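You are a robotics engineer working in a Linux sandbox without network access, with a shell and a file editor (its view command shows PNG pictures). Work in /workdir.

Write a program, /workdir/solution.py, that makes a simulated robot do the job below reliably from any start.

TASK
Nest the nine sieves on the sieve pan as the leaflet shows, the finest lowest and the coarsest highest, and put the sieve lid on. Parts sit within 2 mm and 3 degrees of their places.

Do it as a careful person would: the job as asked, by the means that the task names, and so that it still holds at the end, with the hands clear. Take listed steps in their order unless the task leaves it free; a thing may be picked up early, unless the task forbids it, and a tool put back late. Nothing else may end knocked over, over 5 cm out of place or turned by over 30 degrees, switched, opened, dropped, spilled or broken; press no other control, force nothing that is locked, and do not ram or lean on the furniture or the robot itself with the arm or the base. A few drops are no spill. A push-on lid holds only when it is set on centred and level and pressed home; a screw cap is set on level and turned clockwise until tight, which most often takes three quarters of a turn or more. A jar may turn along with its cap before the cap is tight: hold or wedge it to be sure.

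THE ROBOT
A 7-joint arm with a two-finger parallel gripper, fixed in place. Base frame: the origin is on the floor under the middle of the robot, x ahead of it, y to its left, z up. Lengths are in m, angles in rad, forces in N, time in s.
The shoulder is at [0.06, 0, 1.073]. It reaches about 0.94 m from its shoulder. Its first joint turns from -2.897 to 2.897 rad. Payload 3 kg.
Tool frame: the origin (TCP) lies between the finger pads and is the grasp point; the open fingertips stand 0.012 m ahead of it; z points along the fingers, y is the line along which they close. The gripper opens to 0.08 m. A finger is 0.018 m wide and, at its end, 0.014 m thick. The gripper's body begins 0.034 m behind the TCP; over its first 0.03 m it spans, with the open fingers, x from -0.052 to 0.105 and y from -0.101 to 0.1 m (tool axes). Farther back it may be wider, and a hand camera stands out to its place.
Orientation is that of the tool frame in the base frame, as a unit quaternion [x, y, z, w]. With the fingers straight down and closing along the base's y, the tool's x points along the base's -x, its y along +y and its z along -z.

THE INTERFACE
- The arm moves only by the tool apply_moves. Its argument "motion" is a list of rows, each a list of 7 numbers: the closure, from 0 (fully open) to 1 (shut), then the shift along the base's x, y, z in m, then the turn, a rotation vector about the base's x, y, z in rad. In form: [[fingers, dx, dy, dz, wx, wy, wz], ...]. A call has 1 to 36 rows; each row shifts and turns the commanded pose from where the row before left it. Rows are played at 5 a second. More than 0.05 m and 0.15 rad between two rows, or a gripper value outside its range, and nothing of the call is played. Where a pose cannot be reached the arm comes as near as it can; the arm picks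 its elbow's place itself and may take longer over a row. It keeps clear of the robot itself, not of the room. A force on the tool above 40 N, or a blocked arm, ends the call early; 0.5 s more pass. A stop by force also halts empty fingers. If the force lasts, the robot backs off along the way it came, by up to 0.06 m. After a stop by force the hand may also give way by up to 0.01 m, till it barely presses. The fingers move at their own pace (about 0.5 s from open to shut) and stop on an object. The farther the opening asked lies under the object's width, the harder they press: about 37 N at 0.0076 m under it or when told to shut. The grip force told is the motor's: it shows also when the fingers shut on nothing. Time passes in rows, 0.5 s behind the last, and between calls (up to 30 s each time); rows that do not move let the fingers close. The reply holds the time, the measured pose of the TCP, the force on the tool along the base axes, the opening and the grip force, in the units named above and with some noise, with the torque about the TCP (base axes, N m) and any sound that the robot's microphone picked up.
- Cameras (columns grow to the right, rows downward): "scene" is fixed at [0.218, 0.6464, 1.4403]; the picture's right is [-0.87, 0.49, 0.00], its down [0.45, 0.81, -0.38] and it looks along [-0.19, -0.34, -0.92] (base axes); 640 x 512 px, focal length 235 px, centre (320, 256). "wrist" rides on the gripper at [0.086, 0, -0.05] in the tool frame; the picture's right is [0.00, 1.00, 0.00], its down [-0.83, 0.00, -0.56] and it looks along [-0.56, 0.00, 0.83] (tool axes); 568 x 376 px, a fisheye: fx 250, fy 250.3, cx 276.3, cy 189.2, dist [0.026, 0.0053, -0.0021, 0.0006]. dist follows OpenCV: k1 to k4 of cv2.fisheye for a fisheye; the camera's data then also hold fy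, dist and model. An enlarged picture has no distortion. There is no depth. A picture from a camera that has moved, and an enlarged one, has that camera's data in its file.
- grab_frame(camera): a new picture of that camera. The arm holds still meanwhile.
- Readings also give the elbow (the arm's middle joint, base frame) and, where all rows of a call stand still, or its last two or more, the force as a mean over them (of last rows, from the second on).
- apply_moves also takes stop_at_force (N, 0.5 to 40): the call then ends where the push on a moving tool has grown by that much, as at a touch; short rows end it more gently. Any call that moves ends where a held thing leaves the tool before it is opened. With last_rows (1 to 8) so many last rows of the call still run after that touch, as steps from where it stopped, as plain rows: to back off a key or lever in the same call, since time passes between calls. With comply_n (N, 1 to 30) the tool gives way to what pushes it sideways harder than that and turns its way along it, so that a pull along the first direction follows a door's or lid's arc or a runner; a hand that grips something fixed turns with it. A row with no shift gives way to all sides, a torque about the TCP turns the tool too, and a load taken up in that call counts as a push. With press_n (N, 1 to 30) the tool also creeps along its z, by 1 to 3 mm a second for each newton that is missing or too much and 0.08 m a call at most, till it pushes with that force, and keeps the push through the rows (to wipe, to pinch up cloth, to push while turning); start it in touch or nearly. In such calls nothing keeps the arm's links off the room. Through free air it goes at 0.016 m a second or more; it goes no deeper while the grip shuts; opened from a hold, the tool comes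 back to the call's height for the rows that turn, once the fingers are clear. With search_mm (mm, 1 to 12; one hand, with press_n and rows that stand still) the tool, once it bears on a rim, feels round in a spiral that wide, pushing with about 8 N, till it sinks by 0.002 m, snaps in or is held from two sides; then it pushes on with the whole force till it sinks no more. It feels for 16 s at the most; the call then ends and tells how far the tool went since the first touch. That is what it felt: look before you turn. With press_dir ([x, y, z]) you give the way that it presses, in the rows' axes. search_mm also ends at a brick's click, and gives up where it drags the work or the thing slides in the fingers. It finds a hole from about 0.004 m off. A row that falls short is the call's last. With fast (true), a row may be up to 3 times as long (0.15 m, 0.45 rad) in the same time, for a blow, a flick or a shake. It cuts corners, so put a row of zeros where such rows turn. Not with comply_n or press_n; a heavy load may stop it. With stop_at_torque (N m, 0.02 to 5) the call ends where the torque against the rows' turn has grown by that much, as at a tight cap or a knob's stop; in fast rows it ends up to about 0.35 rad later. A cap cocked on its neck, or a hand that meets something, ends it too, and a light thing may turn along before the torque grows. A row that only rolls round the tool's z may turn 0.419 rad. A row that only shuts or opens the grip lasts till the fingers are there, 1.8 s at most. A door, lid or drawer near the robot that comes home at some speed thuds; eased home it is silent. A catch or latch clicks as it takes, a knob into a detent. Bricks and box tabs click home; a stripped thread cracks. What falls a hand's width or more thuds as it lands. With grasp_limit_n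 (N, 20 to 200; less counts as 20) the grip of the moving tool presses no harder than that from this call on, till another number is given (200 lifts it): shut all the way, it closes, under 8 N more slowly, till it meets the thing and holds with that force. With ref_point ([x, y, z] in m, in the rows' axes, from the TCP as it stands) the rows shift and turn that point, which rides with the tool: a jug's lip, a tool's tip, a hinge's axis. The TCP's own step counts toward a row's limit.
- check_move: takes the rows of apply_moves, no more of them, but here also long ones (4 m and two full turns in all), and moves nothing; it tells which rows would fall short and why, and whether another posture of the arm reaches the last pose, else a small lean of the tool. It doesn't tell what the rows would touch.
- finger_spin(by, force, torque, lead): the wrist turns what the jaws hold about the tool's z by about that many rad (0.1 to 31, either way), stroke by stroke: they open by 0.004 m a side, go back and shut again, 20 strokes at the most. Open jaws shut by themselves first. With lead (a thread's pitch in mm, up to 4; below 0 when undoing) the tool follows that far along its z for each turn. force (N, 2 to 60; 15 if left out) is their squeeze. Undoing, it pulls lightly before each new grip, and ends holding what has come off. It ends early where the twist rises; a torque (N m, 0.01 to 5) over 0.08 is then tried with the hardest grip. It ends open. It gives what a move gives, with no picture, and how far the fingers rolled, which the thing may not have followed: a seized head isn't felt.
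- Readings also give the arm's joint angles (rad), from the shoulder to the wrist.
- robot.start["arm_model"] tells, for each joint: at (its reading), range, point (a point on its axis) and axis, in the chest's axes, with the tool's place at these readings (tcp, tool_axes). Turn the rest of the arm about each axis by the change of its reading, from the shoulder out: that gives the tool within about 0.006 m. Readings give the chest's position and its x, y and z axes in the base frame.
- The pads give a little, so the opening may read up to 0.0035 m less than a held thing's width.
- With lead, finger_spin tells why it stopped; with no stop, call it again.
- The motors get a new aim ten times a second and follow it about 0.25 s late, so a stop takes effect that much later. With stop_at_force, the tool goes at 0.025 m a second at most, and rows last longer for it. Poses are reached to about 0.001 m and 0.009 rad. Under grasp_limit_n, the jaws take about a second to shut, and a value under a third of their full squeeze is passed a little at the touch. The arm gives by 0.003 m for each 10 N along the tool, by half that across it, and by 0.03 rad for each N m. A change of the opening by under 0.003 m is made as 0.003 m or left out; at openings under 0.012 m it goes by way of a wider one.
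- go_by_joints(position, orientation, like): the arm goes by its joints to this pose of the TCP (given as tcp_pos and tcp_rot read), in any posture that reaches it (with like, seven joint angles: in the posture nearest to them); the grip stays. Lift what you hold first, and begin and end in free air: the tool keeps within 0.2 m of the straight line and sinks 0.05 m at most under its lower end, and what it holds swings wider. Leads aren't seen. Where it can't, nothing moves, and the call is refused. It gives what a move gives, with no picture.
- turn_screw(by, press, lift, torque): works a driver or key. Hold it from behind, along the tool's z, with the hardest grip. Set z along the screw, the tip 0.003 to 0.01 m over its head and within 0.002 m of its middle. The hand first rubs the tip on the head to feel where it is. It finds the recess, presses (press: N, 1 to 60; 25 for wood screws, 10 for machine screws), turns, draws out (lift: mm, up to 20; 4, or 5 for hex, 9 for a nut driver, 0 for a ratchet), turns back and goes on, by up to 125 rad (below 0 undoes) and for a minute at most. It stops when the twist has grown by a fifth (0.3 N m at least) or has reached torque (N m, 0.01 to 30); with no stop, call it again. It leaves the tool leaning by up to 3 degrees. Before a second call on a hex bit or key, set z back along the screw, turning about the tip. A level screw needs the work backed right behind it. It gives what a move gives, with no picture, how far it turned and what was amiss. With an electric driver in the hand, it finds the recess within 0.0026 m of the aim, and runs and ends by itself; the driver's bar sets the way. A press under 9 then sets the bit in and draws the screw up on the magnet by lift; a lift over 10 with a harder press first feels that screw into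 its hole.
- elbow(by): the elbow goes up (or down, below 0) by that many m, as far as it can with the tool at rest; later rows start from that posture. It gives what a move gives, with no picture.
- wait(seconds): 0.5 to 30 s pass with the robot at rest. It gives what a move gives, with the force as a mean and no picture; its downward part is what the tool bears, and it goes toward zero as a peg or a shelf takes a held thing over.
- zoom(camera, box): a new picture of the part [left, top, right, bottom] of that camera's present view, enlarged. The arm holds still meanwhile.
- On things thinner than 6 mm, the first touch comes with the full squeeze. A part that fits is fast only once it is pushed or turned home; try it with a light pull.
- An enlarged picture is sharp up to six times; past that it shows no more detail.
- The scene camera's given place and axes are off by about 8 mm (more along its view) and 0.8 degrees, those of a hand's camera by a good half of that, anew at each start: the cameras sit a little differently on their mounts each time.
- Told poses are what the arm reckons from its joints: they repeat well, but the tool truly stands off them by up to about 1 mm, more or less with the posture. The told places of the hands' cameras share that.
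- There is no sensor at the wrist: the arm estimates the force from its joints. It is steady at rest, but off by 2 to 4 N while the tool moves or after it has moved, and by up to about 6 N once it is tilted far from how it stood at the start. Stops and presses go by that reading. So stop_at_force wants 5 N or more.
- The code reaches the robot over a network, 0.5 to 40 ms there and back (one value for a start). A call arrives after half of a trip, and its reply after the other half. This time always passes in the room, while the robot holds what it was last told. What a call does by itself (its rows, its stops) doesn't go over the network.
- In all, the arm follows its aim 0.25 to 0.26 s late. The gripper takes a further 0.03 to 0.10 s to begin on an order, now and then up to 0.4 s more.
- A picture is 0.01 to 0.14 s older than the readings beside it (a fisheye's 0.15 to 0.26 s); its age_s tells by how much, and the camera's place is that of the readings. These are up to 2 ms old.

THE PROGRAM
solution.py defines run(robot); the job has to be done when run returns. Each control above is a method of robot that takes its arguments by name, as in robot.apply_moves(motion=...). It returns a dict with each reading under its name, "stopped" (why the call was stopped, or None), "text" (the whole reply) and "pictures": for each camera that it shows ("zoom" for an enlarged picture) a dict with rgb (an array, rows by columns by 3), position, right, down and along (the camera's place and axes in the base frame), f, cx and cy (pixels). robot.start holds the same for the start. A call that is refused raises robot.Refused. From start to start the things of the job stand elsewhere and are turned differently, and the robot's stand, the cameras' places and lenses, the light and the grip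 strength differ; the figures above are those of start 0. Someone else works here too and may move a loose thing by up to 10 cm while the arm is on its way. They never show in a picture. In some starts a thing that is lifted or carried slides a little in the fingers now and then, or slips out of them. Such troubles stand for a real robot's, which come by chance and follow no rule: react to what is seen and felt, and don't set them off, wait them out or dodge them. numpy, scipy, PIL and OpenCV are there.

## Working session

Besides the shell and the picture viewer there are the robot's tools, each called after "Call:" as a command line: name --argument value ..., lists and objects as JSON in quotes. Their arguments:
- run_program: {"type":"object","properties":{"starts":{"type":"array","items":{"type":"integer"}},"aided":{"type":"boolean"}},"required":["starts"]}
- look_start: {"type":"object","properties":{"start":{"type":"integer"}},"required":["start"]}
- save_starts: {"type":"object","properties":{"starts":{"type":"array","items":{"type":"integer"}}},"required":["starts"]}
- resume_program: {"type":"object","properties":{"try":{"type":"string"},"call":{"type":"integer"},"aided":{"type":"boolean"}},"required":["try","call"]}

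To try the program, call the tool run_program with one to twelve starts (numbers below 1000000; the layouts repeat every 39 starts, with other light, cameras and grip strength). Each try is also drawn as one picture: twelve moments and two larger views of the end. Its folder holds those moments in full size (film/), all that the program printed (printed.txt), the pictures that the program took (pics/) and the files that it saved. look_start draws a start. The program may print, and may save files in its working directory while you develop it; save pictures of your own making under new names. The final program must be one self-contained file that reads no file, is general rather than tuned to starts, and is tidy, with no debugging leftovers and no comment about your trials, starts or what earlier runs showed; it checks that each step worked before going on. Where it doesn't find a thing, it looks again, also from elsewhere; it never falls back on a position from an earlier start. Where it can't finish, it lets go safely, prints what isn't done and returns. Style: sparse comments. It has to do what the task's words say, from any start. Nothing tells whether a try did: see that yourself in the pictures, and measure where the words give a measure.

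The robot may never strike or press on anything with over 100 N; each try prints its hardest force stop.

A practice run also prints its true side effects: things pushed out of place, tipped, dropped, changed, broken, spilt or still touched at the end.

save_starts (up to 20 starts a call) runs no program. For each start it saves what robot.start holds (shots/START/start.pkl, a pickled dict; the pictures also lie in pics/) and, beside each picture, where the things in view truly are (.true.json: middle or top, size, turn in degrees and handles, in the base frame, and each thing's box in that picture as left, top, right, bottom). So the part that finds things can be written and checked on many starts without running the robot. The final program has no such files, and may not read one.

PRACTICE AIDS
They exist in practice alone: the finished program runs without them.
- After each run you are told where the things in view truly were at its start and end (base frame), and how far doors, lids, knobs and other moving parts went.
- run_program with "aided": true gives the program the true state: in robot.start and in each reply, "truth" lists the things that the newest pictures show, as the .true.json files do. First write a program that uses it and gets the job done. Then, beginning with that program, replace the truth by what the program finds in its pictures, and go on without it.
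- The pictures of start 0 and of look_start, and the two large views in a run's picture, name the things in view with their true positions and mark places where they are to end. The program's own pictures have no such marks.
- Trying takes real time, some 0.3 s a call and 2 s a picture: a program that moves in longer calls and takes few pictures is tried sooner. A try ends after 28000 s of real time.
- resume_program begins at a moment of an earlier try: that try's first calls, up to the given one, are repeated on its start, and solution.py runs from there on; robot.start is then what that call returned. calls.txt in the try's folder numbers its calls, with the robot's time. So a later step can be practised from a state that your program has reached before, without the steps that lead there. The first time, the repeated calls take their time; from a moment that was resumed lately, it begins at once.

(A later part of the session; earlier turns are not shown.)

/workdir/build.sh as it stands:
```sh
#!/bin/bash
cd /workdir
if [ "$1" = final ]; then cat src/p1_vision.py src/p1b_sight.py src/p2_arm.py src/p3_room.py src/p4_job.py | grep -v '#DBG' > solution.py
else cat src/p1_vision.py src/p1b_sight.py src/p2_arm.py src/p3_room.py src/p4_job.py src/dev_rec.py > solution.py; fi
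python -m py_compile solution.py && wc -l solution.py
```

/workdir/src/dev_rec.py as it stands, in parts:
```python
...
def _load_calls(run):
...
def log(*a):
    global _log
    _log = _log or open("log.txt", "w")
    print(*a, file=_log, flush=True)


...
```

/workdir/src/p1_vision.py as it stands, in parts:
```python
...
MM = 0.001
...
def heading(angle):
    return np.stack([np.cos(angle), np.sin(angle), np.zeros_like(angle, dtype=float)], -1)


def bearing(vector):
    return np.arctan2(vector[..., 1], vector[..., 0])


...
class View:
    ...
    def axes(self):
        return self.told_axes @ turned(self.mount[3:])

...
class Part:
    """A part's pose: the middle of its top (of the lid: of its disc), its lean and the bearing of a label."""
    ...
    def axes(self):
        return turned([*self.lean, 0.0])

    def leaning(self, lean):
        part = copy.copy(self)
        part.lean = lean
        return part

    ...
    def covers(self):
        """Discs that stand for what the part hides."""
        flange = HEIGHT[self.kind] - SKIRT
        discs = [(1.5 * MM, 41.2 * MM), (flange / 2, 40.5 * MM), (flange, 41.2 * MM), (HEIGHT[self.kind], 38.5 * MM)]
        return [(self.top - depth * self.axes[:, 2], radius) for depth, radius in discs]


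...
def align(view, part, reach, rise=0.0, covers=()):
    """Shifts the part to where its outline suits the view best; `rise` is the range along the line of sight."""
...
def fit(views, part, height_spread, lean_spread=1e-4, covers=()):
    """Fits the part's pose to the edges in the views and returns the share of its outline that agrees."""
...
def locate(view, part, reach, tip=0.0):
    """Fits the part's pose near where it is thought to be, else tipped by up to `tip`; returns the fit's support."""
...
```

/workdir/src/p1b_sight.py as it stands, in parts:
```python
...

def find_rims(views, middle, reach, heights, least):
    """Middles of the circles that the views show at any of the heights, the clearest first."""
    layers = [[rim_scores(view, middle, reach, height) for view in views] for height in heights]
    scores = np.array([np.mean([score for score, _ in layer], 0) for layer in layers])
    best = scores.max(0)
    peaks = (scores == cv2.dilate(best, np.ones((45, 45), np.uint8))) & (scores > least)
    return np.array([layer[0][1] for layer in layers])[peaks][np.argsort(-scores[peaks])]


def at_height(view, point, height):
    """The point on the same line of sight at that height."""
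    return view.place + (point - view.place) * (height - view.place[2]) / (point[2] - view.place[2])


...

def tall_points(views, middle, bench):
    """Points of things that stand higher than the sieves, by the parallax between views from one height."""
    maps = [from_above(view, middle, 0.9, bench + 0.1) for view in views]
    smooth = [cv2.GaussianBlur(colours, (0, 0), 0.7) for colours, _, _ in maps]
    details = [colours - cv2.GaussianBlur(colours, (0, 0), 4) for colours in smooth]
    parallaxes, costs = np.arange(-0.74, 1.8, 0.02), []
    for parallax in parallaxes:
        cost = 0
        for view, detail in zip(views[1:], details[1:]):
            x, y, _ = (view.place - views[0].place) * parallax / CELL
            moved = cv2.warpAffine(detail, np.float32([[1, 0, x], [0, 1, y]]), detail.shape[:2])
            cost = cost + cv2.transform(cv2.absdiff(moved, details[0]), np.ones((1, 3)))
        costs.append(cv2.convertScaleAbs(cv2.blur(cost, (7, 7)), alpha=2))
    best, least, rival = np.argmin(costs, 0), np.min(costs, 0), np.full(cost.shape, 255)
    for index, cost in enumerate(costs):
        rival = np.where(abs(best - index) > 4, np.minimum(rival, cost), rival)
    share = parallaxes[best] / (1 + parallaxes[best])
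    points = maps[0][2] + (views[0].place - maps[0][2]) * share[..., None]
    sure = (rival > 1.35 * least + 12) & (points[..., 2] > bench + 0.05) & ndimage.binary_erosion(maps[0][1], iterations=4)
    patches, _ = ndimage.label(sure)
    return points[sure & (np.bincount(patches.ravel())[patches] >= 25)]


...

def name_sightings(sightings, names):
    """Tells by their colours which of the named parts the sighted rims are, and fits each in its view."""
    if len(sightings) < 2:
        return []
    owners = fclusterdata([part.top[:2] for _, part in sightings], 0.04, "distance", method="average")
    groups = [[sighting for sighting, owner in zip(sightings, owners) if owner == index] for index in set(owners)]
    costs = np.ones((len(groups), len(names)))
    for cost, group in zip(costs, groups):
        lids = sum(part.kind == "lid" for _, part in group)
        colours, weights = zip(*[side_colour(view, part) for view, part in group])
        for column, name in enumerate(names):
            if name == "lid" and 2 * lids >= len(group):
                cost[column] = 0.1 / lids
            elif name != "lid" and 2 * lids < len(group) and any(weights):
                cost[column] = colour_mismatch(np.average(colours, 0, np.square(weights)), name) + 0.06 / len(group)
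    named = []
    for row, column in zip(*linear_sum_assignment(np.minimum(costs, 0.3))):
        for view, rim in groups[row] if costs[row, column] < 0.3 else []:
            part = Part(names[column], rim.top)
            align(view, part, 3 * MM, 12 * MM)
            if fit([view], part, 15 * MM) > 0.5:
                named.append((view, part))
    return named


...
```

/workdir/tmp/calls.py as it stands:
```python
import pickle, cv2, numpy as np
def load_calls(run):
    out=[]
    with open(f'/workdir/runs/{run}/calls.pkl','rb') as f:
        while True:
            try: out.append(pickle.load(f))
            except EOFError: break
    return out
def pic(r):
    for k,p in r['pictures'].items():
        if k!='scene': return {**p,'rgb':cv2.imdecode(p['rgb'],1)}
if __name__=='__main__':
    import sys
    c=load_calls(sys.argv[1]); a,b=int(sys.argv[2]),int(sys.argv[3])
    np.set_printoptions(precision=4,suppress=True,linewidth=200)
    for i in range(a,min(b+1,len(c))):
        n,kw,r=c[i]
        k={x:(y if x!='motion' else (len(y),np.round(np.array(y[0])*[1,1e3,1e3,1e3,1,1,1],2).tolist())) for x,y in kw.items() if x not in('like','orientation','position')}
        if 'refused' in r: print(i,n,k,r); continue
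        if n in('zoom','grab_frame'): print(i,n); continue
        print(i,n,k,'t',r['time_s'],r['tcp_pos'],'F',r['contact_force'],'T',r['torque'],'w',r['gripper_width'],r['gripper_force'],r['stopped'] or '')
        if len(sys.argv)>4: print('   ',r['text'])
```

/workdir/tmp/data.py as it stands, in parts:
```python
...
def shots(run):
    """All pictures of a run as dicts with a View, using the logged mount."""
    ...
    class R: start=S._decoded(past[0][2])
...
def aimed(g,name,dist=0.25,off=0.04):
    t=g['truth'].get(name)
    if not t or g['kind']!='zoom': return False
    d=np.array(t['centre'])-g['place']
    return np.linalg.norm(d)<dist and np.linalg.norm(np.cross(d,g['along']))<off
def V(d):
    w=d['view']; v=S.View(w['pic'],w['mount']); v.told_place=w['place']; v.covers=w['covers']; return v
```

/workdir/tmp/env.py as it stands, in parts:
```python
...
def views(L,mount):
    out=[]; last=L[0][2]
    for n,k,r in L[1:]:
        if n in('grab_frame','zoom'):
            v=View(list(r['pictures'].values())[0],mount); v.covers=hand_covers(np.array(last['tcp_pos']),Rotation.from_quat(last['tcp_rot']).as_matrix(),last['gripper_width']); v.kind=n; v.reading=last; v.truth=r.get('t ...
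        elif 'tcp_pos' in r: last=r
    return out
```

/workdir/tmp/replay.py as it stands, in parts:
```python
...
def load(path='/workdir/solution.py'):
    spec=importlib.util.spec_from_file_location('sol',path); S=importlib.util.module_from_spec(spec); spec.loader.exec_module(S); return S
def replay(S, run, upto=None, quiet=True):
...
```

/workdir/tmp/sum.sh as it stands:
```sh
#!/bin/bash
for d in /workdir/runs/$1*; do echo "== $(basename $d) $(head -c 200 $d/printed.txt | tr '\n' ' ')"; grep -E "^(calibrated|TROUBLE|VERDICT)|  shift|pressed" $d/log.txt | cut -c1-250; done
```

Call:
run_program --starts '[9,11,12,13,14,16,18,19,22,23,24,25]' --aided true

```text
start 9: the program ran to its end; ended at 682 s after 576 calls; force stops 0; side effects: none; picture: runs/019_start9/film.png
truly, at the start (base frame, m): sieve pan middle [0.617, 0.061, 0.755], turned 157.0 degrees; black sieve middle [0.791, 0.061, 0.756], turned 127.0 degrees; pink sieve middle [0.601, 0.184, 0.756], turned -82.0 degrees; purple sieve middle [0.755, -0.306, 0.756], turned -145.0 degrees; blue sieve middle [0.863, 0.314, 0.756], turned -78.0 degrees; teal sieve middle [0.604, -0.064, 0.756], turned 52.0 degrees; green sieve middle [0.844, 0.184, 0.756], turned -86.0 degrees; yellow sieve middle [0.777, -0.1, 0.756], turned -86.0 degrees; orange sieve middle [0.715, 0.316, 0.756], turned -5.0 degrees; red sieve middle [0.737, 0.2, 0.756], turned -76.0 degrees; sieve lid middle [0.62, -0.229, 0.754], turned 155.0 degrees
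truly, at the end (base frame, m): sieve pan middle [0.618, 0.061, 0.755], turned 157.0 degrees; black sieve middle [0.617, 0.061, 0.779], turned 158.0 degrees; pink sieve middle [0.618, 0.061, 0.805], turned -22.0 degrees; purple sieve middle [0.618, 0.061, 0.831], turned 158.0 degrees; blue sieve middle [0.618, 0.061, 0.857], turned 158.0 degrees; teal sieve middle [0.617, 0.061, 0.883], turned 158.0 degrees; green sieve middle [0.617, 0.06, 0.909], turned -22.0 degrees; yellow sieve middle [0.617, 0.06, 0.935], turned -22.0 degrees; orange sieve middle [0.617, 0.06, 0.961], turned -22.0 degrees; red sieve middle [0.617, 0.06, 0.987], turned -22.0 degrees; sieve lid middle [0.616, 0.06, 1.011], turned -174.0 degrees
truly, parts that move: height gauge probe slides from 0 (shut) to 75 (open) mm: 0 at the start, 0 to 0 on the way, 0 at the end

start 11: the program did not end by itself; ended at 37 s after 79 calls; force stops 0; side effects: none; picture: runs/019_start11/film.png
truly, at the start (base frame, m): sieve pan middle [0.391, 0.076, 0.755], turned 72.0 degrees; black sieve middle [0.64, -0.232, 0.756], turned 60.0 degrees; pink sieve middle [0.388, 0.212, 0.756], turned -112.0 degrees; purple sieve middle [0.634, -0.015, 0.756], turned 175.0 degrees; blue sieve middle [0.658, 0.099, 0.756], turned -83.0 degrees; teal sieve middle [0.46, -0.051, 0.756], turned -6.0 degrees; green sieve middle [0.657, 0.248, 0.756], turned -68.0 degrees; yellow sieve middle [0.521, 0.099, 0.756], turned 19.0 degrees; orange sieve middle [0.514, 0.369, 0.756], turned -178.0 degrees; red sieve middle [0.527, 0.25, 0.756], turned -102.0 degrees; sieve lid middle [0.444, -0.175, 0.754], turned 31.0 degrees; sieve leaflet middle [0.857, 0.033, 0.873], turned -85.0 degrees
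truly, at the end (base frame, m): sieve pan middle [0.391, 0.076, 0.755], turned 72.0 degrees; black sieve middle [0.64, -0.232, 0.756], turned 60.0 degrees; pink sieve middle [0.388, 0.212, 0.756], turned -112.0 degrees; purple sieve middle [0.634, -0.015, 0.756], turned 175.0 degrees; blue sieve middle [0.658, 0.099, 0.756], turned -83.0 degrees; teal sieve middle [0.46, -0.051, 0.756], turned -6.0 degrees; green sieve middle [0.657, 0.248, 0.756], turned -68.0 degrees; yellow sieve middle [0.521, 0.099, 0.756], turned 19.0 degrees; orange sieve middle [0.514, 0.369, 0.756], turned -178.0 degrees; red sieve middle [0.527, 0.25, 0.756], turned -102.0 degrees; sieve lid middle [0.444, -0.175, 0.754], turned 31.0 degrees

start 12: the program ran to its end; ended at 551 s after 543 calls; force stops 0; side effects: none; picture: runs/019_start12/film.png
truly, at the start (base frame, m): sieve pan middle [0.351, 0.509, 0.755], turned -59.0 degrees; black sieve middle [0.627, 0.344, 0.756], turned 26.0 degrees; pink sieve middle [0.231, 0.431, 0.756], turned -125.0 degrees; purple sieve middle [0.568, 0.501, 0.756], turned -118.0 degrees; blue sieve middle [0.32, 0.77, 0.756], turned -103.0 degrees; teal sieve middle [0.331, 0.358, 0.756], turned -51.0 degrees; green sieve middle [0.44, 0.657, 0.756], turned 31.0 degrees; yellow sieve middle [0.49, 0.412, 0.756], turned -30.0 degrees; orange sieve middle [0.101, 0.633, 0.756], turned -140.0 degrees; red sieve middle [0.211, 0.579, 0.756], turned -120.0 degrees; sieve lid middle [0.529, 0.217, 0.754], turned 78.0 degrees
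truly, at the end (base frame, m): sieve pan middle [0.362, 0.582, 0.755], turned -58.0 degrees; black sieve middle [0.362, 0.583, 0.779], turned 122.0 degrees; pink sieve middle [0.362, 0.583, 0.805], turned -57.0 degrees; purple sieve middle [0.362, 0.583, 0.831], turned -58.0 degrees; blue sieve middle [0.362, 0.582, 0.857], turned -58.0 degrees; teal sieve middle [0.362, 0.582, 0.883], turned -58.0 degrees; green sieve middle [0.362, 0.582, 0.909], turned 122.0 degrees; yellow sieve middle [0.362, 0.582, 0.935], turned -58.0 degrees; orange sieve middle [0.362, 0.582, 0.961], turned 122.0 degrees; red sieve middle [0.362, 0.582, 0.987], turned -58.0 degrees; sieve lid middle [0.362, 0.582, 1.011], turned 108.0 degrees; sieve leaflet middle [0.608, 0.748, 0.873], turned -49.0 degrees

start 13: the program ran to its end; ended at 417 s after 384 calls; force stops 0; side effects: none; picture: runs/019_start13/film.png
truly, at the start (base frame, m): sieve pan middle [0.356, 0.648, 0.755], turned 72.0 degrees; black sieve middle [0.508, 0.188, 0.756], turned -50.0 degrees; pink sieve middle [0.176, 0.424, 0.756], turned 50.0 degrees; purple sieve middle [0.47, 0.467, 0.756], turned -144.0 degrees; blue sieve middle [0.241, 0.75, 0.756], turned 10.0 degrees; teal sieve middle [0.579, 0.367, 0.756], turned 100.0 degrees; green sieve middle [0.116, 0.644, 0.756], turned 87.0 degrees; yellow sieve middle [0.306, 0.383, 0.756], turned 63.0 degrees; orange sieve middle [0.234, 0.543, 0.756], turned -171.0 degrees; red sieve middle [0.05, 0.543, 0.756], turned 39.0 degrees; sieve lid middle [0.379, 0.277, 0.754], turned 10.0 degrees; blue lead middle [0.625, -0.017, 0.743]
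truly, at the end (base frame, m): sieve pan middle [0.356, 0.648, 0.755], turned 72.0 degrees; black sieve middle [0.356, 0.648, 0.779], turned 72.0 degrees; pink sieve middle [0.356, 0.648, 0.805], turned -108.0 degrees; purple sieve middle [0.356, 0.648, 0.831], turned -108.0 degrees; blue sieve middle [0.355, 0.648, 0.857], turned 72.0 degrees; teal sieve middle [0.356, 0.648, 0.883], turned 72.0 degrees; green sieve middle [0.356, 0.648, 0.909], turned 72.0 degrees; yellow sieve middle [0.356, 0.648, 0.935], turned 72.0 degrees; orange sieve middle [0.356, 0.648, 0.961], turned -108.0 degrees; red sieve middle [0.356, 0.648, 0.987], turned 72.0 degrees; sieve lid middle [0.356, 0.648, 1.011], turned 40.0 degrees; sieve leaflet middle [0.535, 0.753, 0.873], turned -40.0 degrees

start 14: the program did not end by itself; ended at 32 s after 79 calls; force stops 0; side effects: none; picture: runs/019_start14/film.png
truly, at the start (base frame, m): sieve pan middle [0.362, 0.517, 0.755], turned 29.0 degrees; black sieve middle [0.475, 0.388, 0.756], turned -125.0 degrees; pink sieve middle [0.181, 0.487, 0.756], turned 141.0 degrees; purple sieve middle [0.606, 0.451, 0.756], turned -32.0 degrees; blue sieve middle [0.21, 0.792, 0.756], turned -164.0 degrees; teal sieve middle [0.292, 0.355, 0.756], turned 135.0 degrees; green sieve middle [0.355, 0.725, 0.756], turned -39.0 degrees; yellow sieve middle [0.464, 0.581, 0.756], turned -141.0 degrees; orange sieve middle [0.089, 0.627, 0.756], turned 81.0 degrees; red sieve middle [0.301, 0.63, 0.756], turned -49.0 degrees; sieve lid middle [0.555, 0.25, 0.754], turned -123.0 degrees
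truly, at the end (base frame, m): sieve pan middle [0.362, 0.517, 0.755], turned 29.0 degrees; black sieve middle [0.475, 0.388, 0.756], turned -125.0 degrees; pink sieve middle [0.181, 0.487, 0.756], turned 141.0 degrees; purple sieve middle [0.606, 0.451, 0.756], turned -32.0 degrees; blue sieve middle [0.21, 0.792, 0.756], turned -164.0 degrees; teal sieve middle [0.292, 0.355, 0.756], turned 135.0 degrees; green sieve middle [0.355, 0.725, 0.756], turned -39.0 degrees; yellow sieve middle [0.464, 0.581, 0.756], turned -141.0 degrees; orange sieve middle [0.089, 0.627, 0.756], turned 81.0 degrees; red sieve middle [0.301, 0.63, 0.756], turned -49.0 degrees; sieve lid middle [0.555, 0.25, 0.754], turned -123.0 degrees

start 16: the program ran to its end; ended at 549 s after 536 calls; force stops 0; side effects: none; picture: runs/019_start16/film.png
truly, at the start (base frame, m): sieve pan middle [0.281, 0.479, 0.755], turned -56.0 degrees; black sieve middle [0.51, 0.378, 0.756], turned -27.0 degrees; pink sieve middle [0.092, 0.474, 0.756], turned -88.0 degrees; purple sieve middle [0.447, 0.513, 0.756], turned 146.0 degrees; blue sieve middle [0.164, 0.763, 0.756], turned 99.0 degrees; teal sieve middle [0.195, 0.385, 0.756], turned 39.0 degrees; green sieve middle [0.345, 0.603, 0.756], turned 176.0 degrees; yellow sieve middle [0.333, 0.334, 0.756], turned -51.0 degrees; orange sieve middle [0.016, 0.582, 0.756], turned 65.0 degrees; red sieve middle [0.194, 0.563, 0.756], turned -47.0 degrees; sieve lid middle [0.49, 0.222, 0.754], turned 54.0 degrees
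truly, at the end (base frame, m): sieve pan middle [0.281, 0.481, 0.755], turned -56.0 degrees; black sieve middle [0.281, 0.481, 0.779], turned -56.0 degrees; pink sieve middle [0.281, 0.481, 0.805], turned -56.0 degrees; purple sieve middle [0.28, 0.481, 0.831], turned 124.0 degrees; blue sieve middle [0.281, 0.481, 0.857], turned 124.0 degrees; teal sieve middle [0.28, 0.481, 0.883], turned -57.0 degrees; green sieve middle [0.28, 0.481, 0.909], turned 123.0 degrees; yellow sieve middle [0.28, 0.481, 0.935], turned -57.0 degrees; orange sieve middle [0.279, 0.481, 0.961], turned 123.0 degrees; red sieve middle [0.279, 0.481, 0.987], turned -57.0 degrees; sieve lid middle [0.279, 0.481, 1.011], turned 84.0 degrees; sieve leaflet middle [0.55, 0.671, 0.873], turned -50.0 degrees

start 18: the program did not end by itself; ended at 36 s after 79 calls; force stops 0; side effects: none; picture: runs/019_start18/film.png
truly, at the start (base frame, m): sieve pan middle [0.3, 0.299, 0.755], turned -143.0 degrees; black sieve middle [0.537, 0.211, 0.756], turned -134.0 degrees; pink sieve middle [0.185, 0.364, 0.756], turned -109.0 degrees; purple sieve middle [0.435, 0.335, 0.756], turned -39.0 degrees; blue sieve middle [0.179, 0.596, 0.756], turned -59.0 degrees; teal sieve middle [0.373, 0.198, 0.756], turned -99.0 degrees; green sieve middle [0.336, 0.577, 0.756], turned -12.0 degrees; yellow sieve middle [0.402, 0.47, 0.756], turned 147.0 degrees; orange sieve middle [0.025, 0.525, 0.756], turned 109.0 degrees; red sieve middle [0.272, 0.449, 0.756], turned -45.0 degrees; sieve lid middle [0.482, 0.083, 0.754], turned 23.0 degrees
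truly, at the end (base frame, m): sieve pan middle [0.3, 0.299, 0.755], turned -143.0 degrees; black sieve middle [0.537, 0.211, 0.756], turned -134.0 degrees; pink sieve middle [0.185, 0.364, 0.756], turned -109.0 degrees; purple sieve middle [0.435, 0.335, 0.756], turned -39.0 degrees; blue sieve middle [0.179, 0.596, 0.756], turned -59.0 degrees; teal sieve middle [0.373, 0.198, 0.756], turned -99.0 degrees; green sieve middle [0.336, 0.577, 0.756], turned -12.0 degrees; yellow sieve middle [0.402, 0.47, 0.756], turned 147.0 degrees; orange sieve middle [0.025, 0.525, 0.756], turned 109.0 degrees; red sieve middle [0.272, 0.449, 0.756], turned -45.0 degrees; sieve lid middle [0.482, 0.083, 0.754], turned 23.0 degrees

start 19: the program did not end by itself; ended at 32 s after 79 calls; force stops 0; side effects: none; picture: runs/019_start19/film.png
truly, at the start (base frame, m): sieve pan middle [0.245, 0.351, 0.755], turned -123.0 degrees; black sieve middle [0.554, 0.274, 0.756], turned -98.0 degrees; pink sieve middle [0.18, 0.439, 0.756], turned -44.0 degrees; purple sieve middle [0.598, 0.413, 0.756], turned -44.0 degrees; blue sieve middle [0.199, 0.643, 0.756], turned -74.0 degrees; teal sieve middle [0.377, 0.306, 0.756], turned 108.0 degrees; green sieve middle [0.304, 0.713, 0.756], turned 134.0 degrees; yellow sieve middle [0.453, 0.548, 0.756], turned -109.0 degrees; orange sieve middle [0.103, 0.529, 0.756], turned -159.0 degrees; red sieve middle [0.318, 0.493, 0.756], turned 166.0 degrees; sieve lid middle [0.451, 0.151, 0.754], turned -151.0 degrees
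truly, at the end (base frame, m): sieve pan middle [0.245, 0.351, 0.755], turned -123.0 degrees; black sieve middle [0.554, 0.274, 0.756], turned -98.0 degrees; pink sieve middle [0.18, 0.439, 0.756], turned -44.0 degrees; purple sieve middle [0.598, 0.413, 0.756], turned -44.0 degrees; blue sieve middle [0.199, 0.643, 0.756], turned -74.0 degrees; teal sieve middle [0.377, 0.306, 0.756], turned 108.0 degrees; green sieve middle [0.304, 0.713, 0.756], turned 134.0 degrees; yellow sieve middle [0.453, 0.548, 0.756], turned -109.0 degrees; orange sieve middle [0.103, 0.529, 0.756], turned -159.0 degrees; red sieve middle [0.318, 0.493, 0.756], turned 166.0 degrees; sieve lid middle [0.451, 0.151, 0.754], turned -151.0 degrees

start 22: the program ran to its end; ended at 523 s after 722 calls; force stops 0; side effects: none; picture: runs/019_start22/film.png
truly, at the start (base frame, m): sieve pan middle [0.727, 0.165, 0.755], turned -122.0 degrees; black sieve middle [0.753, -0.226, 0.756], turned 178.0 degrees; pink sieve middle [0.594, 0.274, 0.756], turned 60.0 degrees; purple sieve middle [0.84, 0.017, 0.756], turned -126.0 degrees; blue sieve middle [0.85, 0.386, 0.756], turned 81.0 degrees; teal sieve middle [0.584, 0.062, 0.756], turned -169.0 degrees; green sieve middle [0.729, 0.29, 0.756], turned -80.0 degrees; yellow sieve middle [0.708, 0.018, 0.756], turned -103.0 degrees; orange sieve middle [0.67, 0.452, 0.756], turned -13.0 degrees; red sieve middle [0.847, 0.179, 0.756], turned 4.0 degrees; sieve lid middle [0.608, -0.115, 0.754], turned 31.0 degrees
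truly, at the end (base frame, m): sieve pan middle [0.727, 0.165, 0.755], turned -122.0 degrees; black sieve middle [0.727, 0.165, 0.779], turned 58.0 degrees; pink sieve middle [0.727, 0.165, 0.805], turned 58.0 degrees; purple sieve middle [0.727, 0.165, 0.831], turned -122.0 degrees; blue sieve middle [0.85, 0.386, 0.756], turned 81.0 degrees; teal sieve middle [0.584, 0.062, 0.756], turned -169.0 degrees; green sieve middle [0.637, 0.33, 0.756], turned -79.0 degrees; yellow sieve middle [0.708, 0.018, 0.756], turned -103.0 degrees; orange sieve middle [0.67, 0.452, 0.756], turned -13.0 degrees; red sieve middle [0.736, -0.109, 0.756], turned -87.0 degrees; sieve lid middle [0.608, -0.115, 0.754], turned 31.0 degrees
Not done: the blue sieve cannot be reached

start 23: the program ran to its end; ended at 567 s after 463 calls; force stops 0; side effects: none; picture: runs/019_start23/film.png
truly, at the start (base frame, m): sieve pan middle [0.272, 0.511, 0.755], turned 38.0 degrees; black sieve middle [0.541, 0.331, 0.756], turned -172.0 degrees; pink sieve middle [0.085, 0.495, 0.756], turned -42.0 degrees; purple sieve middle [0.381, 0.567, 0.756], turned 126.0 degrees; blue sieve middle [0.123, 0.737, 0.756], turned 150.0 degrees; teal sieve middle [0.307, 0.267, 0.756], turned -33.0 degrees; green sieve middle [0.229, 0.628, 0.756], turned -43.0 degrees; yellow sieve middle [0.359, 0.385, 0.756], turned -124.0 degrees; orange sieve middle [0.011, 0.63, 0.756], turned 15.0 degrees; red sieve middle [0.187, 0.421, 0.756], turned 75.0 degrees; sieve lid middle [0.41, 0.129, 0.754], turned 64.0 degrees
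truly, at the end (base frame, m): sieve pan middle [0.272, 0.512, 0.755], turned 38.0 degrees; black sieve middle [0.272, 0.512, 0.779], turned -143.0 degrees; pink sieve middle [0.273, 0.512, 0.805], turned -143.0 degrees; purple sieve middle [0.272, 0.512, 0.831], turned -143.0 degrees; blue sieve middle [0.272, 0.513, 0.857], turned 37.0 degrees; teal sieve middle [0.272, 0.512, 0.883], turned -143.0 degrees; green sieve middle [0.272, 0.512, 0.909], turned 37.0 degrees; yellow sieve middle [0.272, 0.512, 0.935], turned -142.0 degrees; orange sieve middle [0.272, 0.511, 0.961], turned 38.0 degrees; red sieve middle [0.271, 0.511, 0.987], turned 38.0 degrees; sieve lid middle [0.271, 0.511, 1.011], turned 126.0 degrees; sieve leaflet middle [0.513, 0.719, 0.873], turned -55.0 degrees

start 24: the program ran to its end; ended at 543 s after 521 calls; force stops 0; side effects: none; picture: runs/019_start24/film.png
truly, at the start (base frame, m): sieve pan middle [0.594, 0.37, 0.755], turned -153.0 degrees; black sieve middle [0.721, 0.233, 0.756], turned 118.0 degrees; pink sieve middle [0.25, 0.513, 0.756], turned 63.0 degrees; purple sieve middle [0.65, 0.476, 0.756], turned -134.0 degrees; blue sieve middle [0.158, 0.598, 0.756], turned -151.0 degrees; teal sieve middle [0.528, 0.274, 0.756], turned 56.0 degrees; green sieve middle [0.577, 0.604, 0.756], turned 64.0 degrees; yellow sieve middle [0.783, 0.373, 0.756], turned -5.0 degrees; orange sieve middle [0.497, 0.685, 0.756], turned -138.0 degrees; red sieve middle [0.424, 0.583, 0.756], turned -43.0 degrees; sieve lid middle [0.408, 0.363, 0.754], turned -179.0 degrees
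truly, at the end (base frame, m): sieve pan middle [0.594, 0.37, 0.755], turned -153.0 degrees; black sieve middle [0.595, 0.369, 0.779], turned -152.0 degrees; pink sieve middle [0.595, 0.369, 0.805], turned 28.0 degrees; purple sieve middle [0.595, 0.369, 0.831], turned -153.0 degrees; blue sieve middle [0.595, 0.369, 0.857], turned 27.0 degrees; teal sieve middle [0.595, 0.369, 0.883], turned 27.0 degrees; green sieve middle [0.595, 0.369, 0.909], turned -152.0 degrees; yellow sieve middle [0.596, 0.369, 0.935], turned 27.0 degrees; orange sieve middle [0.596, 0.369, 0.961], turned -152.0 degrees; red sieve middle [0.595, 0.369, 0.987], turned -153.0 degrees; sieve lid middle [0.596, 0.368, 1.011], turned 150.0 degrees; sieve leaflet middle [0.781, 0.646, 0.873], turned -43.0 degrees

start 25: the program ran to its end; ended at 463 s after 395 calls; force stops 0; side effects: none; picture: runs/019_start25/film.png
truly, at the start (base frame, m): sieve pan middle [0.306, 0.355, 0.755], turned -7.0 degrees; black sieve middle [0.682, 0.329, 0.756], turned 158.0 degrees; pink sieve middle [0.383, 0.478, 0.756], turned 180.0 degrees; purple sieve middle [0.608, 0.425, 0.756], turned -136.0 degrees; blue sieve middle [0.291, 0.689, 0.756], turned -170.0 degrees; teal sieve middle [0.466, 0.251, 0.756], turned -167.0 degrees; green sieve middle [0.428, 0.621, 0.756], turned -34.0 degrees; yellow sieve middle [0.523, 0.521, 0.756], turned 175.0 degrees; orange sieve middle [0.174, 0.601, 0.756], turned -172.0 degrees; red sieve middle [0.22, 0.444, 0.756], turned -33.0 degrees; sieve lid middle [0.667, 0.17, 0.754], turned -36.0 degrees
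truly, at the end (base frame, m): sieve pan middle [0.306, 0.355, 0.755], turned -7.0 degrees; black sieve middle [0.306, 0.355, 0.779], turned 173.0 degrees; pink sieve middle [0.306, 0.355, 0.805], turned 173.0 degrees; purple sieve middle [0.306, 0.355, 0.831], turned 173.0 degrees; blue sieve middle [0.306, 0.356, 0.857], turned 173.0 degrees; teal sieve middle [0.306, 0.356, 0.883], turned 173.0 degrees; green sieve middle [0.307, 0.356, 0.909], turned -7.0 degrees; yellow sieve middle [0.307, 0.356, 0.935], turned 173.0 degrees; orange sieve middle [0.307, 0.357, 0.961], turned 173.0 degrees; red sieve middle [0.307, 0.356, 0.987], turned -7.0 degrees; sieve lid middle [0.306, 0.356, 1.011], turned -6.0 degrees
```

```bash
cd /workdir; tail -8 runs/019_start11/printed.txt; tail -3 runs/019_start14/printed.txt;  tail -3 runs/019_start18/printed.txt;  tail -3 runs/019_start19/printed.txt; cat runs/019_start11/log.txt; sed -i 's/|  shift|pressed/|  shift/; s/head -c 200/head -c 80/' tmp/sum.sh; tmp/sum.sh 019 | grep -v calibrated
```

```text
STEP pan t 1.8 call 1
== 019_start11 
== 019_start12 
TROUBLE the pan is not where it was call 82 at [0.35 0.51 0.82]
  shift green gap 25 [  0.  -57.3   0. ]
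VERDICT xy [[0, 1], [0, 1], [0, 1], [0, 0], [0, 0], [0, 0], [0, 0], [0, 0], [0, 0], [0, 0]] dz [0, 0, 0, 0, 0, 0, 0, 0, 0, 0] tilt [0, 0, 0, 0, 0, 0, 0, 0, 0, 0, 0] yaw [0, 1, 0, 0, 0, 0, 0, 0, 0]
== 019_start13 
VERDICT xy [[0, 0], [0, 0], [0, 0], [-1, 0], [0, 0], [0, 0], [0, 0], [0, 0], [0, 0], [0, 0]] dz [0, 0, 0, 0, 0, 0, 0, 0, 0, 0] tilt [0, 0, 0, 0, 0, 0, 0, 0, 0, 0, 0] yaw [0, 0, 0, 0, 0, 0, 0, 0, 0]
== 019_start14 
== 019_start16 
TROUBLE the red sieve is not where it was call 91 at [0.12 0.59 0.84]
  shift green gap 25 [  0.  -57.3   0. ]
  shift red gap 25 [  0.  -57.3   0. ]
VERDICT xy [[0, 0], [0, 0], [-1, 0], [0, 0], [-1, 0], [-1, 0], [-1, 0], [-2, 0], [-2, 0], [-2, 0]] dz [0, 0, 0, 0, 0, 0, 0, 0, 0, 0] tilt [0, 0, 0, 0, 0, 0, 0, 0, 0, 0, 0] yaw [0, 0, 0, 0, -1, -1, -1, -1, -1]
== 019_start18 
== 019_start19 
== 019_start22 Not done: the blue sieve cannot be reached 
  shift blue gap 6 [210.  -57.3 -36. ]
  shift red gap 25 [40.  57.3  0. ]
  shift black gap 12 [ 80.   57.3 -20. ]
  shift blue gap 6 [210.  -57.3 -36. ]
  shift blue gap 6 [210.  -57.3 -36. ]
TROUBLE the fingers have lost the part call 210 at [0.85 0.06 0.82]
  shift blue gap 6 [210.  -57.3 -36. ]
  shift blue gap 6 [210.  -57.3 -36. ]
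TROUBLE the blue sieve cannot be reached call 314 at [0.72 0.2  0.89]
  shift blue gap 6 [210.  -57.3 -36. ]
TROUBLE the blue sieve cannot be reached call 392 at [ 0.64 -0.04  1.2 ]
  shift green gap 17 [130.  -57.3   0. ]
  shift blue gap 6 [210.  -57.3 -36. ]
TROUBLE the blue sieve cannot be reached call 493 at [0.67 0.36 0.82]
  shift blue gap 6 [210.  -57.3 -36. ]
TROUBLE the blue sieve cannot be reached call 570 at [0.63 0.01 1.2 ]
  shift blue gap 6 [210.  -57.3 -36. ]
TROUBLE the blue sieve cannot be reached call 645 at [ 0.64 -0.04  1.2 ]
  shift blue gap 6 [210.  -57.3 -36. ]
TROUBLE the blue sieve cannot be reached call 722 at [ 0.66 -0.12  1.2 ]
== 019_start23 
  shift green gap 24 [  0.  -57.3   0. ]
VERDICT xy [[0, 0], [1, 0], [0, 0], [0, 1], [0, 0], [0, 0], [0, 0], [0, -1], [-1, -1], [-1, -1]] dz [0, 0, 0, 0, 0, 0, 0, 0, 0, 0] tilt [0, 0, 0, 0, 0, 0, 0, 0, 0, 0, 0] yaw [-1, -1, -1, -1, -1, -1, 0, 0, 0]
== 019_start24 
  shift yellow gap 25 [60.  57.3  0. ]
TROUBLE the lid is not where it was call 398 at [0.41 0.36 0.82]
  shift lid gap 17 [350.   57.3  10. ]
VERDICT xy [[1, -1], [1, -1], [1, -1], [1, -1], [1, -1], [1, -1], [2, -1], [2, -1], [1, -1], [2, -2]] dz [0, 0, 0, 0, 0, 0, 0, 0, 0, 0] tilt [0, 0, 0, 0, 0, 0, 0, 0, 0, 0, 0] yaw [1, 1, 0, 0, 0, 1, 0, 1, 0]
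== 019_start25 
  shift red gap 25 [  0.  -57.3   0. ]
VERDICT xy [[0, 0], [0, 0], [0, 0], [0, 1], [0, 1], [1, 1], [1, 1], [1, 2], [1, 1], [0, 1]] dz [0, 0, 0, 0, 0, 0, 0, 0, 0, 0] tilt [0, 0, 0, 0, 0, 0, 0, 0, 0, 0, 0] yaw [0, 0, 0, 0, 0, 0, 0, 0, 0]
== 019_start9 
  shift purple gap 20 [260.  -57.3   0. ]
  shift blue gap 14 [170.   57.3 -20. ]
TROUBLE the fingers shut on nothing call 140 at [0.86 0.27 0.76]
  shift blue gap 12 [100.   57.3  20. ]
  shift red gap 25 [  0.  -57.3   0. ]
VERDICT xy [[-1, 0], [0, 0], [0, 0], [0, 0], [-1, 0], [-1, -1], [-1, -1], [-1, -1], [-1, -1], [-2, -1]] dz [0, 0, 0, 0, 0, 0, 0, 0, 0, 0] tilt [0, 0, 0, 0, 0, 0, 0, 0, 0, 0, 0] yaw [1, 1, 1, 1, 1, 1, 1, 1, 1]
```

```bash
cd /workdir && ls runs/019_start11; tail -3 runs/019_start11/calls.txt | cut -c1-200; dmesg 2>/dev/null | tail -8 | cut -c1-220; free -m; cat > tmp/t19.py <<'EOF'
from replay import *
import resource,time
S=load()
def mem(): return resource.getrusage(resource.RUSAGE_SELF).ru_maxrss//1024
for fn in ('find_rims','tall_points','calibrate','name_sightings'):
    def wrapf(f,fn=fn):
        def g(*a,**k):
            t=time.process_time(); r=f(*a,**k); print(fn,'%.1fs'%(time.process_time()-t),mem()); return r
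        return g
    setattr(S,fn,wrapf(getattr(S,fn)))
past=S._load_calls('019_start11'); print('loaded',mem()); del past
replay(S,'019_start11')
EOF
python tmp/t19.py
```

```text
calls.pkl
calls.txt
film
film.png
log.txt
pics
printed.txt
solution.py
77 36.9 s zoom
78 36.9 s zoom
79 37.0 s zoom
               total        used        free      shared  buff/cache   available
Mem:            3984         365        3294          13         556        3619
Swap:              0           0           0
loaded 116
find_rims 0.2s 240
find_rims 0.2s 240
find_rims 0.6s 240
find_rims 0.7s 291
find_rims 0.6s 333
name_sightings 1.0s 333
calibrate 0.2s 333
name_sightings 1.1s 333
calibrate 0.2s 333
name_sightings 1.1s 333
tall_points 2.8s 747
tall_points 2.7s 752
tall_points 2.7s 752
replay ended: end
```

```bash
cd /workdir && python - <<'EOF'
p='src/p1b_sight.py'
s=open(p).read()
s=s.replace("costs.append(cv2.convertScaleAbs(cv2.blur(cost, (7, 7)), alpha=2))","costs.append(cv2.convertScaleAbs(cv2.blur(cost, (7, 7))[::2, ::2], alpha=2))")
s=s.replace("np.full(cost.shape, 255)","np.full(costs[0].shape, 255)")
s=s.replace('''    points = maps[0][2] + (views[0].place - maps[0][2]) * share[..., None]
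    sure = (rival > 1.35 * least + 12) & (points[..., 2] > bench + 0.05) & ndimage.binary_erosion(maps[0][1], iterations=4)
''','''    shown, places = (layer[::2, ::2] for layer in maps[0][1:])
    points = places + (views[0].place - places) * share[..., None]
    sure = (rival > 1.35 * least + 12) & (points[..., 2] > bench + 0.05) & ndimage.binary_erosion(shown, iterations=2)
''').replace("[patches] >= 25)]","[patches] >= 7)]")
open(p,'w').write(s)
EOF
./build.sh; python tmp/t19.py | tail -3; cat > tmp/drift.py <<'EOF'
import glob,re,sys,numpy as np
np.set_printoptions(precision=2,suppress=True,linewidth=170)
T=[];O=[]
for pat in sys.argv[1:]:
  for f in sorted(glob.glob(f'/workdir/runs/{pat}*/log.txt')):
    s=open(f).read(); v=re.search(r'VERDICT xy (\[\[.*?\]\])',s); o=re.search(r'OWN xy (\[\[.*?\]\])',s)
    if v and o: T.append(eval(v[1])); O.append(eval(o[1]))
T=np.array(T,float);O=np.array(O); print(len(T))
print('true rms/axis',np.sqrt(np.maximum((T**2).mean((0,2))-1/6,0)))
print('own  rms/axis',np.sqrt((O**2).mean((0,2))))
print('diff rms/axis',np.sqrt(np.maximum(((T-O)**2).mean((0,2))-1/6,0)))
D=T-O; D=D-D[:,:3].mean(1,keepdims=True); print('diff vs lower three',np.sqrt(np.maximum((D**2).mean((0,2))-1/12,0)), 'mean',D.mean(0)[-1])
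EOF
python tmp/drift.py 017 018 019; python - <<'EOF'
import sys; sys.path.insert(0,'/workdir/tmp')
from replay import *
S=load(); past=S._load_calls('019_start24'); r=[c for c in past if c[0]=='zoom'][-1][2]; print(r.keys(), r.get('truth')[:2]); print(os.listdir('/workdir/runs/019_start24/pics')[:6])
EOF
```

```text
1449 solution.py
tall_points 2.5s 530
tall_points 2.4s 530
replay ended: end
13
true rms/axis [0.38 0.38 0.38 0.54 0.73 0.67 0.67 0.82 0.75 1.01]
own  rms/axis [0.37 0.39 0.34 0.41 0.47 0.47 0.38 0.3  0.36 0.34]
diff rms/axis [0.4  0.37 0.34 0.39 0.7  0.71 0.71 0.87 0.86 1.06]
diff vs lower three [0.   0.   0.   0.25 0.38 0.51 0.51 0.73 0.71 0.8 ] mean [-0.2   0.03]
dict_keys(['stopped', 'text', '2.66 times; it has an f, cx and cy of its own', 'truth', 'pictures']) [{'name': 'sieve pan', 'centre': [0.594, 0.37, 0.755], 'size': [0.081, 0.08, 0.03], 'yaw': -153.0, 'tilt': 0, 'foot_top_z': [0.74, 0.77]}, {'name': 'black sieve', 'centre': [0.595, 0.369, 0.779], 'size': [0.081, 0.08, 0.033], 'yaw': -152.0, 'tilt': 0, 'foot_top_z': [0.763, 0.796]}]
['106_zoom.png', '458_zoom.json', '463_wrist.json', '482_zoom.json', '252_zoom.png', '477_zoom.json']
```

```bash
cd /workdir && python - <<'EOF'
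import glob,re,numpy as np
np.set_printoptions(precision=2,suppress=True,linewidth=170)
for f in sorted(glob.glob('runs/01[789]*/log.txt')):
    L=[]
    for l in open(f):
        m=re.search(r'INSPECT sup (\S+) offset \[(.*?)\].*lean \[(.*?)\] turn \S+ q (\S+).*tilt 0',l)
        if m and float(m[4])>0: L.append([*map(float,m[2].split()),*map(float,m[3].split())])
    L=np.array(L)
    if len(L)>4:
        L=L[1:]; L=L[np.hypot(L[:,3],L[:,4])<.3]; print(f[5:16],len(L),'lean mrad mean',L[:,3:].mean(0)*17.45,'sd',L[:,3:].std(0)*17.45,'dz %.2f sd %.2f'%(L[:,2].mean(),L[:,2].std()))
EOF
python - <<'EOF'
import sys; sys.path.insert(0,'/workdir/tmp')
from replay import *
S=load()
for run in ('019_start24','019_start13','019_start9'):
    past=S._load_calls(run); print([(n,r['heard']) for n,(a,b,r) in enumerate(past) if 'heard' in r])
EOF
grep -B6 "shut on nothing" runs/019_start9/log.txt | cut -c1-200; python tmp/calls.py 019_start9 132 141 | cut -c1-220
```

```text
017_start15 8 lean mrad mean [-0.44 -0.57] sd [0.84 0.84] dz -0.05 sd 0.15
018_start0/ 8 lean mrad mean [ 0.04 -0.11] sd [0.66 0.51] dz -0.09 sd 0.18
018_start1/ 8 lean mrad mean [-1.53 -0.46] sd [0.75 0.46] dz -0.22 sd 0.22
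018_start2/ 7 lean mrad mean [-1.3  -1.22] sd [0.49 0.96] dz -0.21 sd 0.36
018_start4/ 8 lean mrad mean [-0.44 -0.59] sd [0.55 0.54] dz 0.03 sd 0.13
018_start6/ 8 lean mrad mean [-0.2   0.98] sd [0.93 0.49] dz -0.05 sd 0.23
018_start7/ 4 lean mrad mean [-0.13 -2.09] sd [1.93 1.35] dz -0.39 sd 0.26
019_start12 9 lean mrad mean [-0.25 -0.79] sd [0.7  0.95] dz 0.06 sd 0.29
019_start13 8 lean mrad mean [-0.57 -0.83] sd [0.43 0.94] dz -0.15 sd 0.21
019_start16 9 lean mrad mean [-0.62  2.68] sd [0.53 0.72] dz -0.02 sd 0.31
019_start23 8 lean mrad mean [-2.12  2.49] sd [0.89 0.8 ] dz -0.03 sd 0.22
019_start24 8 lean mrad mean [-1.48 -0.98] sd [0.72 0.58] dz -0.24 sd 0.20
019_start25 8 lean mrad mean [0.46 0.22] sd [0.79 0.86] dz -0.02 sd 0.16
019_start9/ 8 lean mrad mean [-1.13  2.4 ] sd [0.84 1.04] dz -0.32 sd 0.27
[]
[]
[]
  held sup 0.89 in tool [-0.69 39.14 -6.48] lean [0.2  0.75] label change -0.1 q 0.49 | true 789-822 tilt 0 err [-0.2 -0.3] lab 0.0
  put down [ 0.23 -0.55  0.58] [-0.5, -2.3, 1.4]
  measure purple sup 0.99 moved [-0.02  0.22  0.04] lean [-0.04  0.08] label 124.2 q 0.34 | true 740-773 tilt 0 err [-0.9 -0.4] lab 0.2
  shift blue gap 14 [170.   57.3 -20. ]
  to [ 0.7  -0.01  0.77] ease 0.12
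  measure blue sup 0.82 moved [-0.76 -0.69 -2.17] lean [-0.7   0.22] label False | true 740-773 tilt 0 err [-0.6 -0.5]
TROUBLE the fingers shut on nothing call 140 at [0.86 0.27 0.76]
132 zoom
133 go_by_joints {} t 127.9 [0.8571, 0.2758, 0.8156] F [-1.6, -2.6, 0.4] T [0.13, -0.02, -0.11] w 0.0801 0.1 
134 wait {'seconds': 0.5} t 129.2 [0.8572, 0.2755, 0.8158] F [-1.5, -2.8, 0.3] T [0.15, -0.02, -0.07] w 0.0801 0.0 
135 zoom
136 apply_moves {'motion': (1, [0.7, -1.61, -0.6, -14.67, 0.0, 0.0, -0.0])} t 130.5 [0.855, 0.2751, 0.8013] F [-1.2, -2.5, -0.1] T [0.13, -0.06, -0.02] w 0.0241 0.0 
137 apply_moves {'motion': (10, [0.7, 0.06, -0.02, -3.77, -0.0, 0.0, -0.0]), 'stop_at_force': 8} t 133.2 [0.8559, 0.2746, 0.763] F [-1.7, -1.1, 0.3] T [0.06, 0.0, -0.06] w 0.0241 0.0 
138 wait {'seconds': 0.5} t 134.4 [0.8561, 0.2746, 0.7634] F [-1.6, -1.0, 0.4] T [0.07, -0.01, -0.08] w 0.0241 0.0 
139 zoom
140 apply_moves {'motion': (2, [1.0, 0.0, 0.0, 0.0, 0.0, 0.0, 0.0])} t 136.0 [0.856, 0.2746, 0.7633] F [-1.6, -1.1, 0.4] T [0.08, 0.02, -0.06] w 0.0 23.8 
141 apply_moves {'motion': (2, [0.7, 0.0, 0.0, 0.0, 0.0, 0.0, 0.0])} t 137.3 [0.856, 0.2745, 0.7633] F [-1.6, -1.2, 0.4] T [0.08, 0.03, -0.06] w 0.0241 0.1 
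```

```bash
cd /workdir/tmp && cat > t20.py <<'EOF'
from data import *
runs=[os.path.basename(os.path.dirname(f)) for p in ('017','018','019') for f in sorted(glob.glob(f'/workdir/runs/{p}*/log.txt')) if 'VERDICT' in open(f).read()]
N=list(S.BANDS); D=[]
for run in runs:
    last={}
    for g in shots(run):
        T=g['truth']
        if g['kind']!='zoom' or g['width']<.07 or 'sieve pan' not in T: continue
        k=sum(abs(T[n+' sieve']['foot_top_z'][0]-.737-.026*(i+1))<.0006 and T[n+' sieve']['tilt']==0 for i,n in enumerate(N) if n+' sieve' in T)
        if k and aimed(g,N[k-1]+' sieve',.2,.04) and T['sieve lid']['centre'][2]<.76 and np.linalg.norm(np.subtract(T[N[k-1]+' sieve']['centre'],g['pos'])[:2])<.045 and (k==9 or T[N[k]+' sieve']['centre'][2]<.76): last[k]=g
    for k,g in last.items():
        v=g['view'](); D.append({**g,'k':k,'view':dict(pic=v.picture,mount=v.mount,place=v.told_place,covers=v.covers)})
    print(run,sorted(last))
pickle.dump(D,open('inspect.pkl','wb'))
EOF
python t20.py; cat > t21.py <<'EOF'
from data import *
D=pickle.load(open('inspect.pkl','rb')); N=list(S.BANDS); R={}
for d in D:
    k=d['k']
    if k<2: continue
    v=V(d); T=lambda i:np.array([*d['truth'][N[i-1]+' sieve']['centre'][:2],.770+.026*i])
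    a=S.Part(N[k-1],T(k)); S.locate(v,a,3*MM); n=a.axes[:,2]; out=[]
    b=S.Part(N[k-2],T(k-1)); S.align(v,b,2*MM,0,a.covers()); S.fit([v],b,1*MM,covers=a.covers())
    off=lambda a,b:(a.top-b.top-n*((a.top-b.top)@n))[:2]
    out+=[(a.top-b.top)[:2],off(a,b)]
    b.lean=a.lean; b.top=S.at_height(v,b.top,a.top[2]-.026); S.fit([v],b,.03*MM,covers=a.covers()); out.append(off(a,b))
    c=a.leaning(a.lean); above=S.Part('red',a.top+.026*n); S.fit([v],c,.03*MM,covers=above.covers()); out.append(off(c,b))
    R.setdefault(d['run'],{})[k]=(np.array(out)/MM,(T(k)-T(1))[:2]/MM,S.bearing(v.place-a.top))
pickle.dump(R,open('chain.pkl','wb'))
E=[]
for run,r in R.items():
    if len(r)<8: continue
    C=np.cumsum([r[k][0] for k in range(2,10)],0); C=np.r_[C[:1]*0,C]; T=np.array([[0,0]]+[r[k][1] for k in range(2,10)])
    e=C-T[:,None]; E.append(e[-3:].mean(0)-e[:3].mean(0)); print(run,E[-1].ravel())
print(np.sqrt(np.maximum((np.array(E)**2).mean((0,2))-1/18,0)))
print('toward',np.mean([o@S.heading(b)[:2] for r in R.values() for o,_,b in r.values()],0))
EOF
python t21.py
```

```text
017_start15 [1, 2, 3, 4, 6, 7, 8]
018_start0 [1, 2, 3, 6, 7, 8, 9]
018_start1 [1, 3, 5]
018_start2 [1, 3, 8, 9]
018_start4 [1, 3, 5, 6, 7, 8, 9]
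018_start6 [1, 2, 3, 4, 5, 6, 7, 8, 9]
019_start12 [1, 2, 5, 6, 7, 9]
019_start13 [1, 7, 8]
019_start16 [1, 2, 4, 5, 6, 8, 9]
019_start23 [1, 2, 3, 4, 5, 6, 8, 9]
019_start24 [3, 5, 7, 8]
019_start25 [1, 2, 4, 9]
019_start9 [2, 3, 5, 9]
018_start6 [ 0.01 -0.47 -0.16 -0.47 -0.17 -0.66 -0.16 -0.66]
[0.23 0.26 0.42 0.42]
toward [-0.    0.01  0.03  0.04]
```

```bash
cd /workdir/tmp && python - <<'EOF'
s=open('t20.py').read()
a=s.index("        k=sum("); b=s.index("    for k,g in last")
s=s[:a]+'''        k=round((g['pos'][2]-.770-.045)/.026); pan=T['sieve pan']['centre']
        if 1<=k<=9 and abs(g['pos'][2]-.815-.026*k)<.006 and np.linalg.norm(np.subtract(pan,g['pos'])[:2])<.045 and T[N[k-1]+' sieve']['centre'][2]>.77: last[k]=g
'''+s[b:]
open('t20.py','w').write(s)
EOF
python t20.py | cut -c1-50 | tr '\n' ';'; python t21.py
```

```text
017_start15 [1, 2, 3, 4, 5, 6, 7, 8, 9];018_start0 [1, 2, 3, 4, 5, 6, 7, 8, 9];018_start1 [1, 2, 3, 4, 5, 6, 7, 8, 9];018_start2 [1, 2, 3, 4, 5, 6, 7, 8, 9];018_start4 [1, 3, 4, 5, 6, 7, 8, 9];018_start6 [1, 2, 3, 4, 5, 6, 7, 8];019_start12 [1, 2, 3, 4, 5, 7, 8, 9];019_start13 [1, 2, 3, 4, 5, 6, 7, 8, 9];019_start16 [1, 2, 3, 4, 5, 6, 7, 8];019_start23 [1, 2, 3, 4, 5, 6, 7, 8, 9];019_start24 [1, 2, 3, 4, 5, 6, 7, 8, 9];019_start25 [1, 2, 3, 4, 5, 6, 7, 8, 9];019_start9 [1, 2, 3, 4, 5, 6, 7, 8, 9];017_start15 [0.3  0.35 0.4  0.32 0.46 0.33 0.47 0.32]
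018_start0 [ 0.02 -1.22  0.02 -1.2   0.04 -1.36  0.04 -1.38]
018_start1 [ 0.31 -0.32  0.34 -0.51  0.39 -0.45  0.39 -0.45]
018_start2 [-0.55  0.26 -0.41  0.06 -0.32 -0.01 -0.31 -0.02]
019_start13 [-0.46 -0.22 -0.36 -0.3   0.01 -0.38  0.02 -0.4 ]
019_start23 [ 0.92  0.9   0.2   0.3  -0.27 -0.04 -0.25 -0.04]
019_start24 [-0.25 -0.17 -0.11 -0.33  0.11 -0.65  0.12 -0.65]
019_start25 [-0.57 -0.76 -0.56 -0.65 -0.57 -0.58 -0.57 -0.59]
019_start9 [ 0.5   0.56 -0.33  0.62 -0.75  0.72 -0.75  0.7 ]
[0.51 0.4  0.47 0.48]
toward [0.   0.01 0.03 0.03]
```

```bash
cd /workdir && python - <<'EOF'
import glob,json,numpy as np,pickle
rows=[]
for s in range(39):
    T={}
    for f in glob.glob(f'shots/{s}/pics/*.true.json')+glob.glob(f'shots/{s}/*.true.json'):
        j=json.load(open(f)); j=j if isinstance(j,list) else list(j.values())[0]
        for t in j:
            if isinstance(t,dict) and 'sieve' in t.get('name',''): T[t['name']]=t
    r={n:np.hypot(t['centre'][0]-.06,t['centre'][1]) for n,t in T.items() if 'leaflet' not in n}
    o=sorted(r,key=r.get)
    rows.append('%d: %s %.3f, %.3f pan %.3f min %.3f'%(s,o[-1][:5],r[o[-1]],r[o[-2]],r.get('sieve pan',0),r[o[0]]))
print(' | '.join(rows))
m=pickle.load(open('shots/22/start.pkl','rb'))['arm_model']
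np.set_printoptions(precision=3,suppress=True)
print(np.array(m['range']).T); P=np.array(m['point']); print(P, m['at'])
EOF
grep -n "shift\|  to " runs/019_start22/log.txt | head -8
```

```text
13:  shift blue gap 6 [210.  -57.3 -36. ]
14:  shift red gap 25 [40.  57.3  0. ]
15:  to [ 0.74 -0.11  0.77] ease 0.88
23:  shift black gap 12 [ 80.   57.3 -20. ]
24:  to [0.6  0.17 0.77] ease 0.57
44:  shift blue gap 6 [210.  -57.3 -36. ]
59:  shift blue gap 6 [210.  -57.3 -36. ]
67:  shift blue gap 6 [210.  -57.3 -36. ]Traceback (most recent call last):
  File "<stdin>", line 7, in <module>
TypeError: 'float' object is not iterable
```

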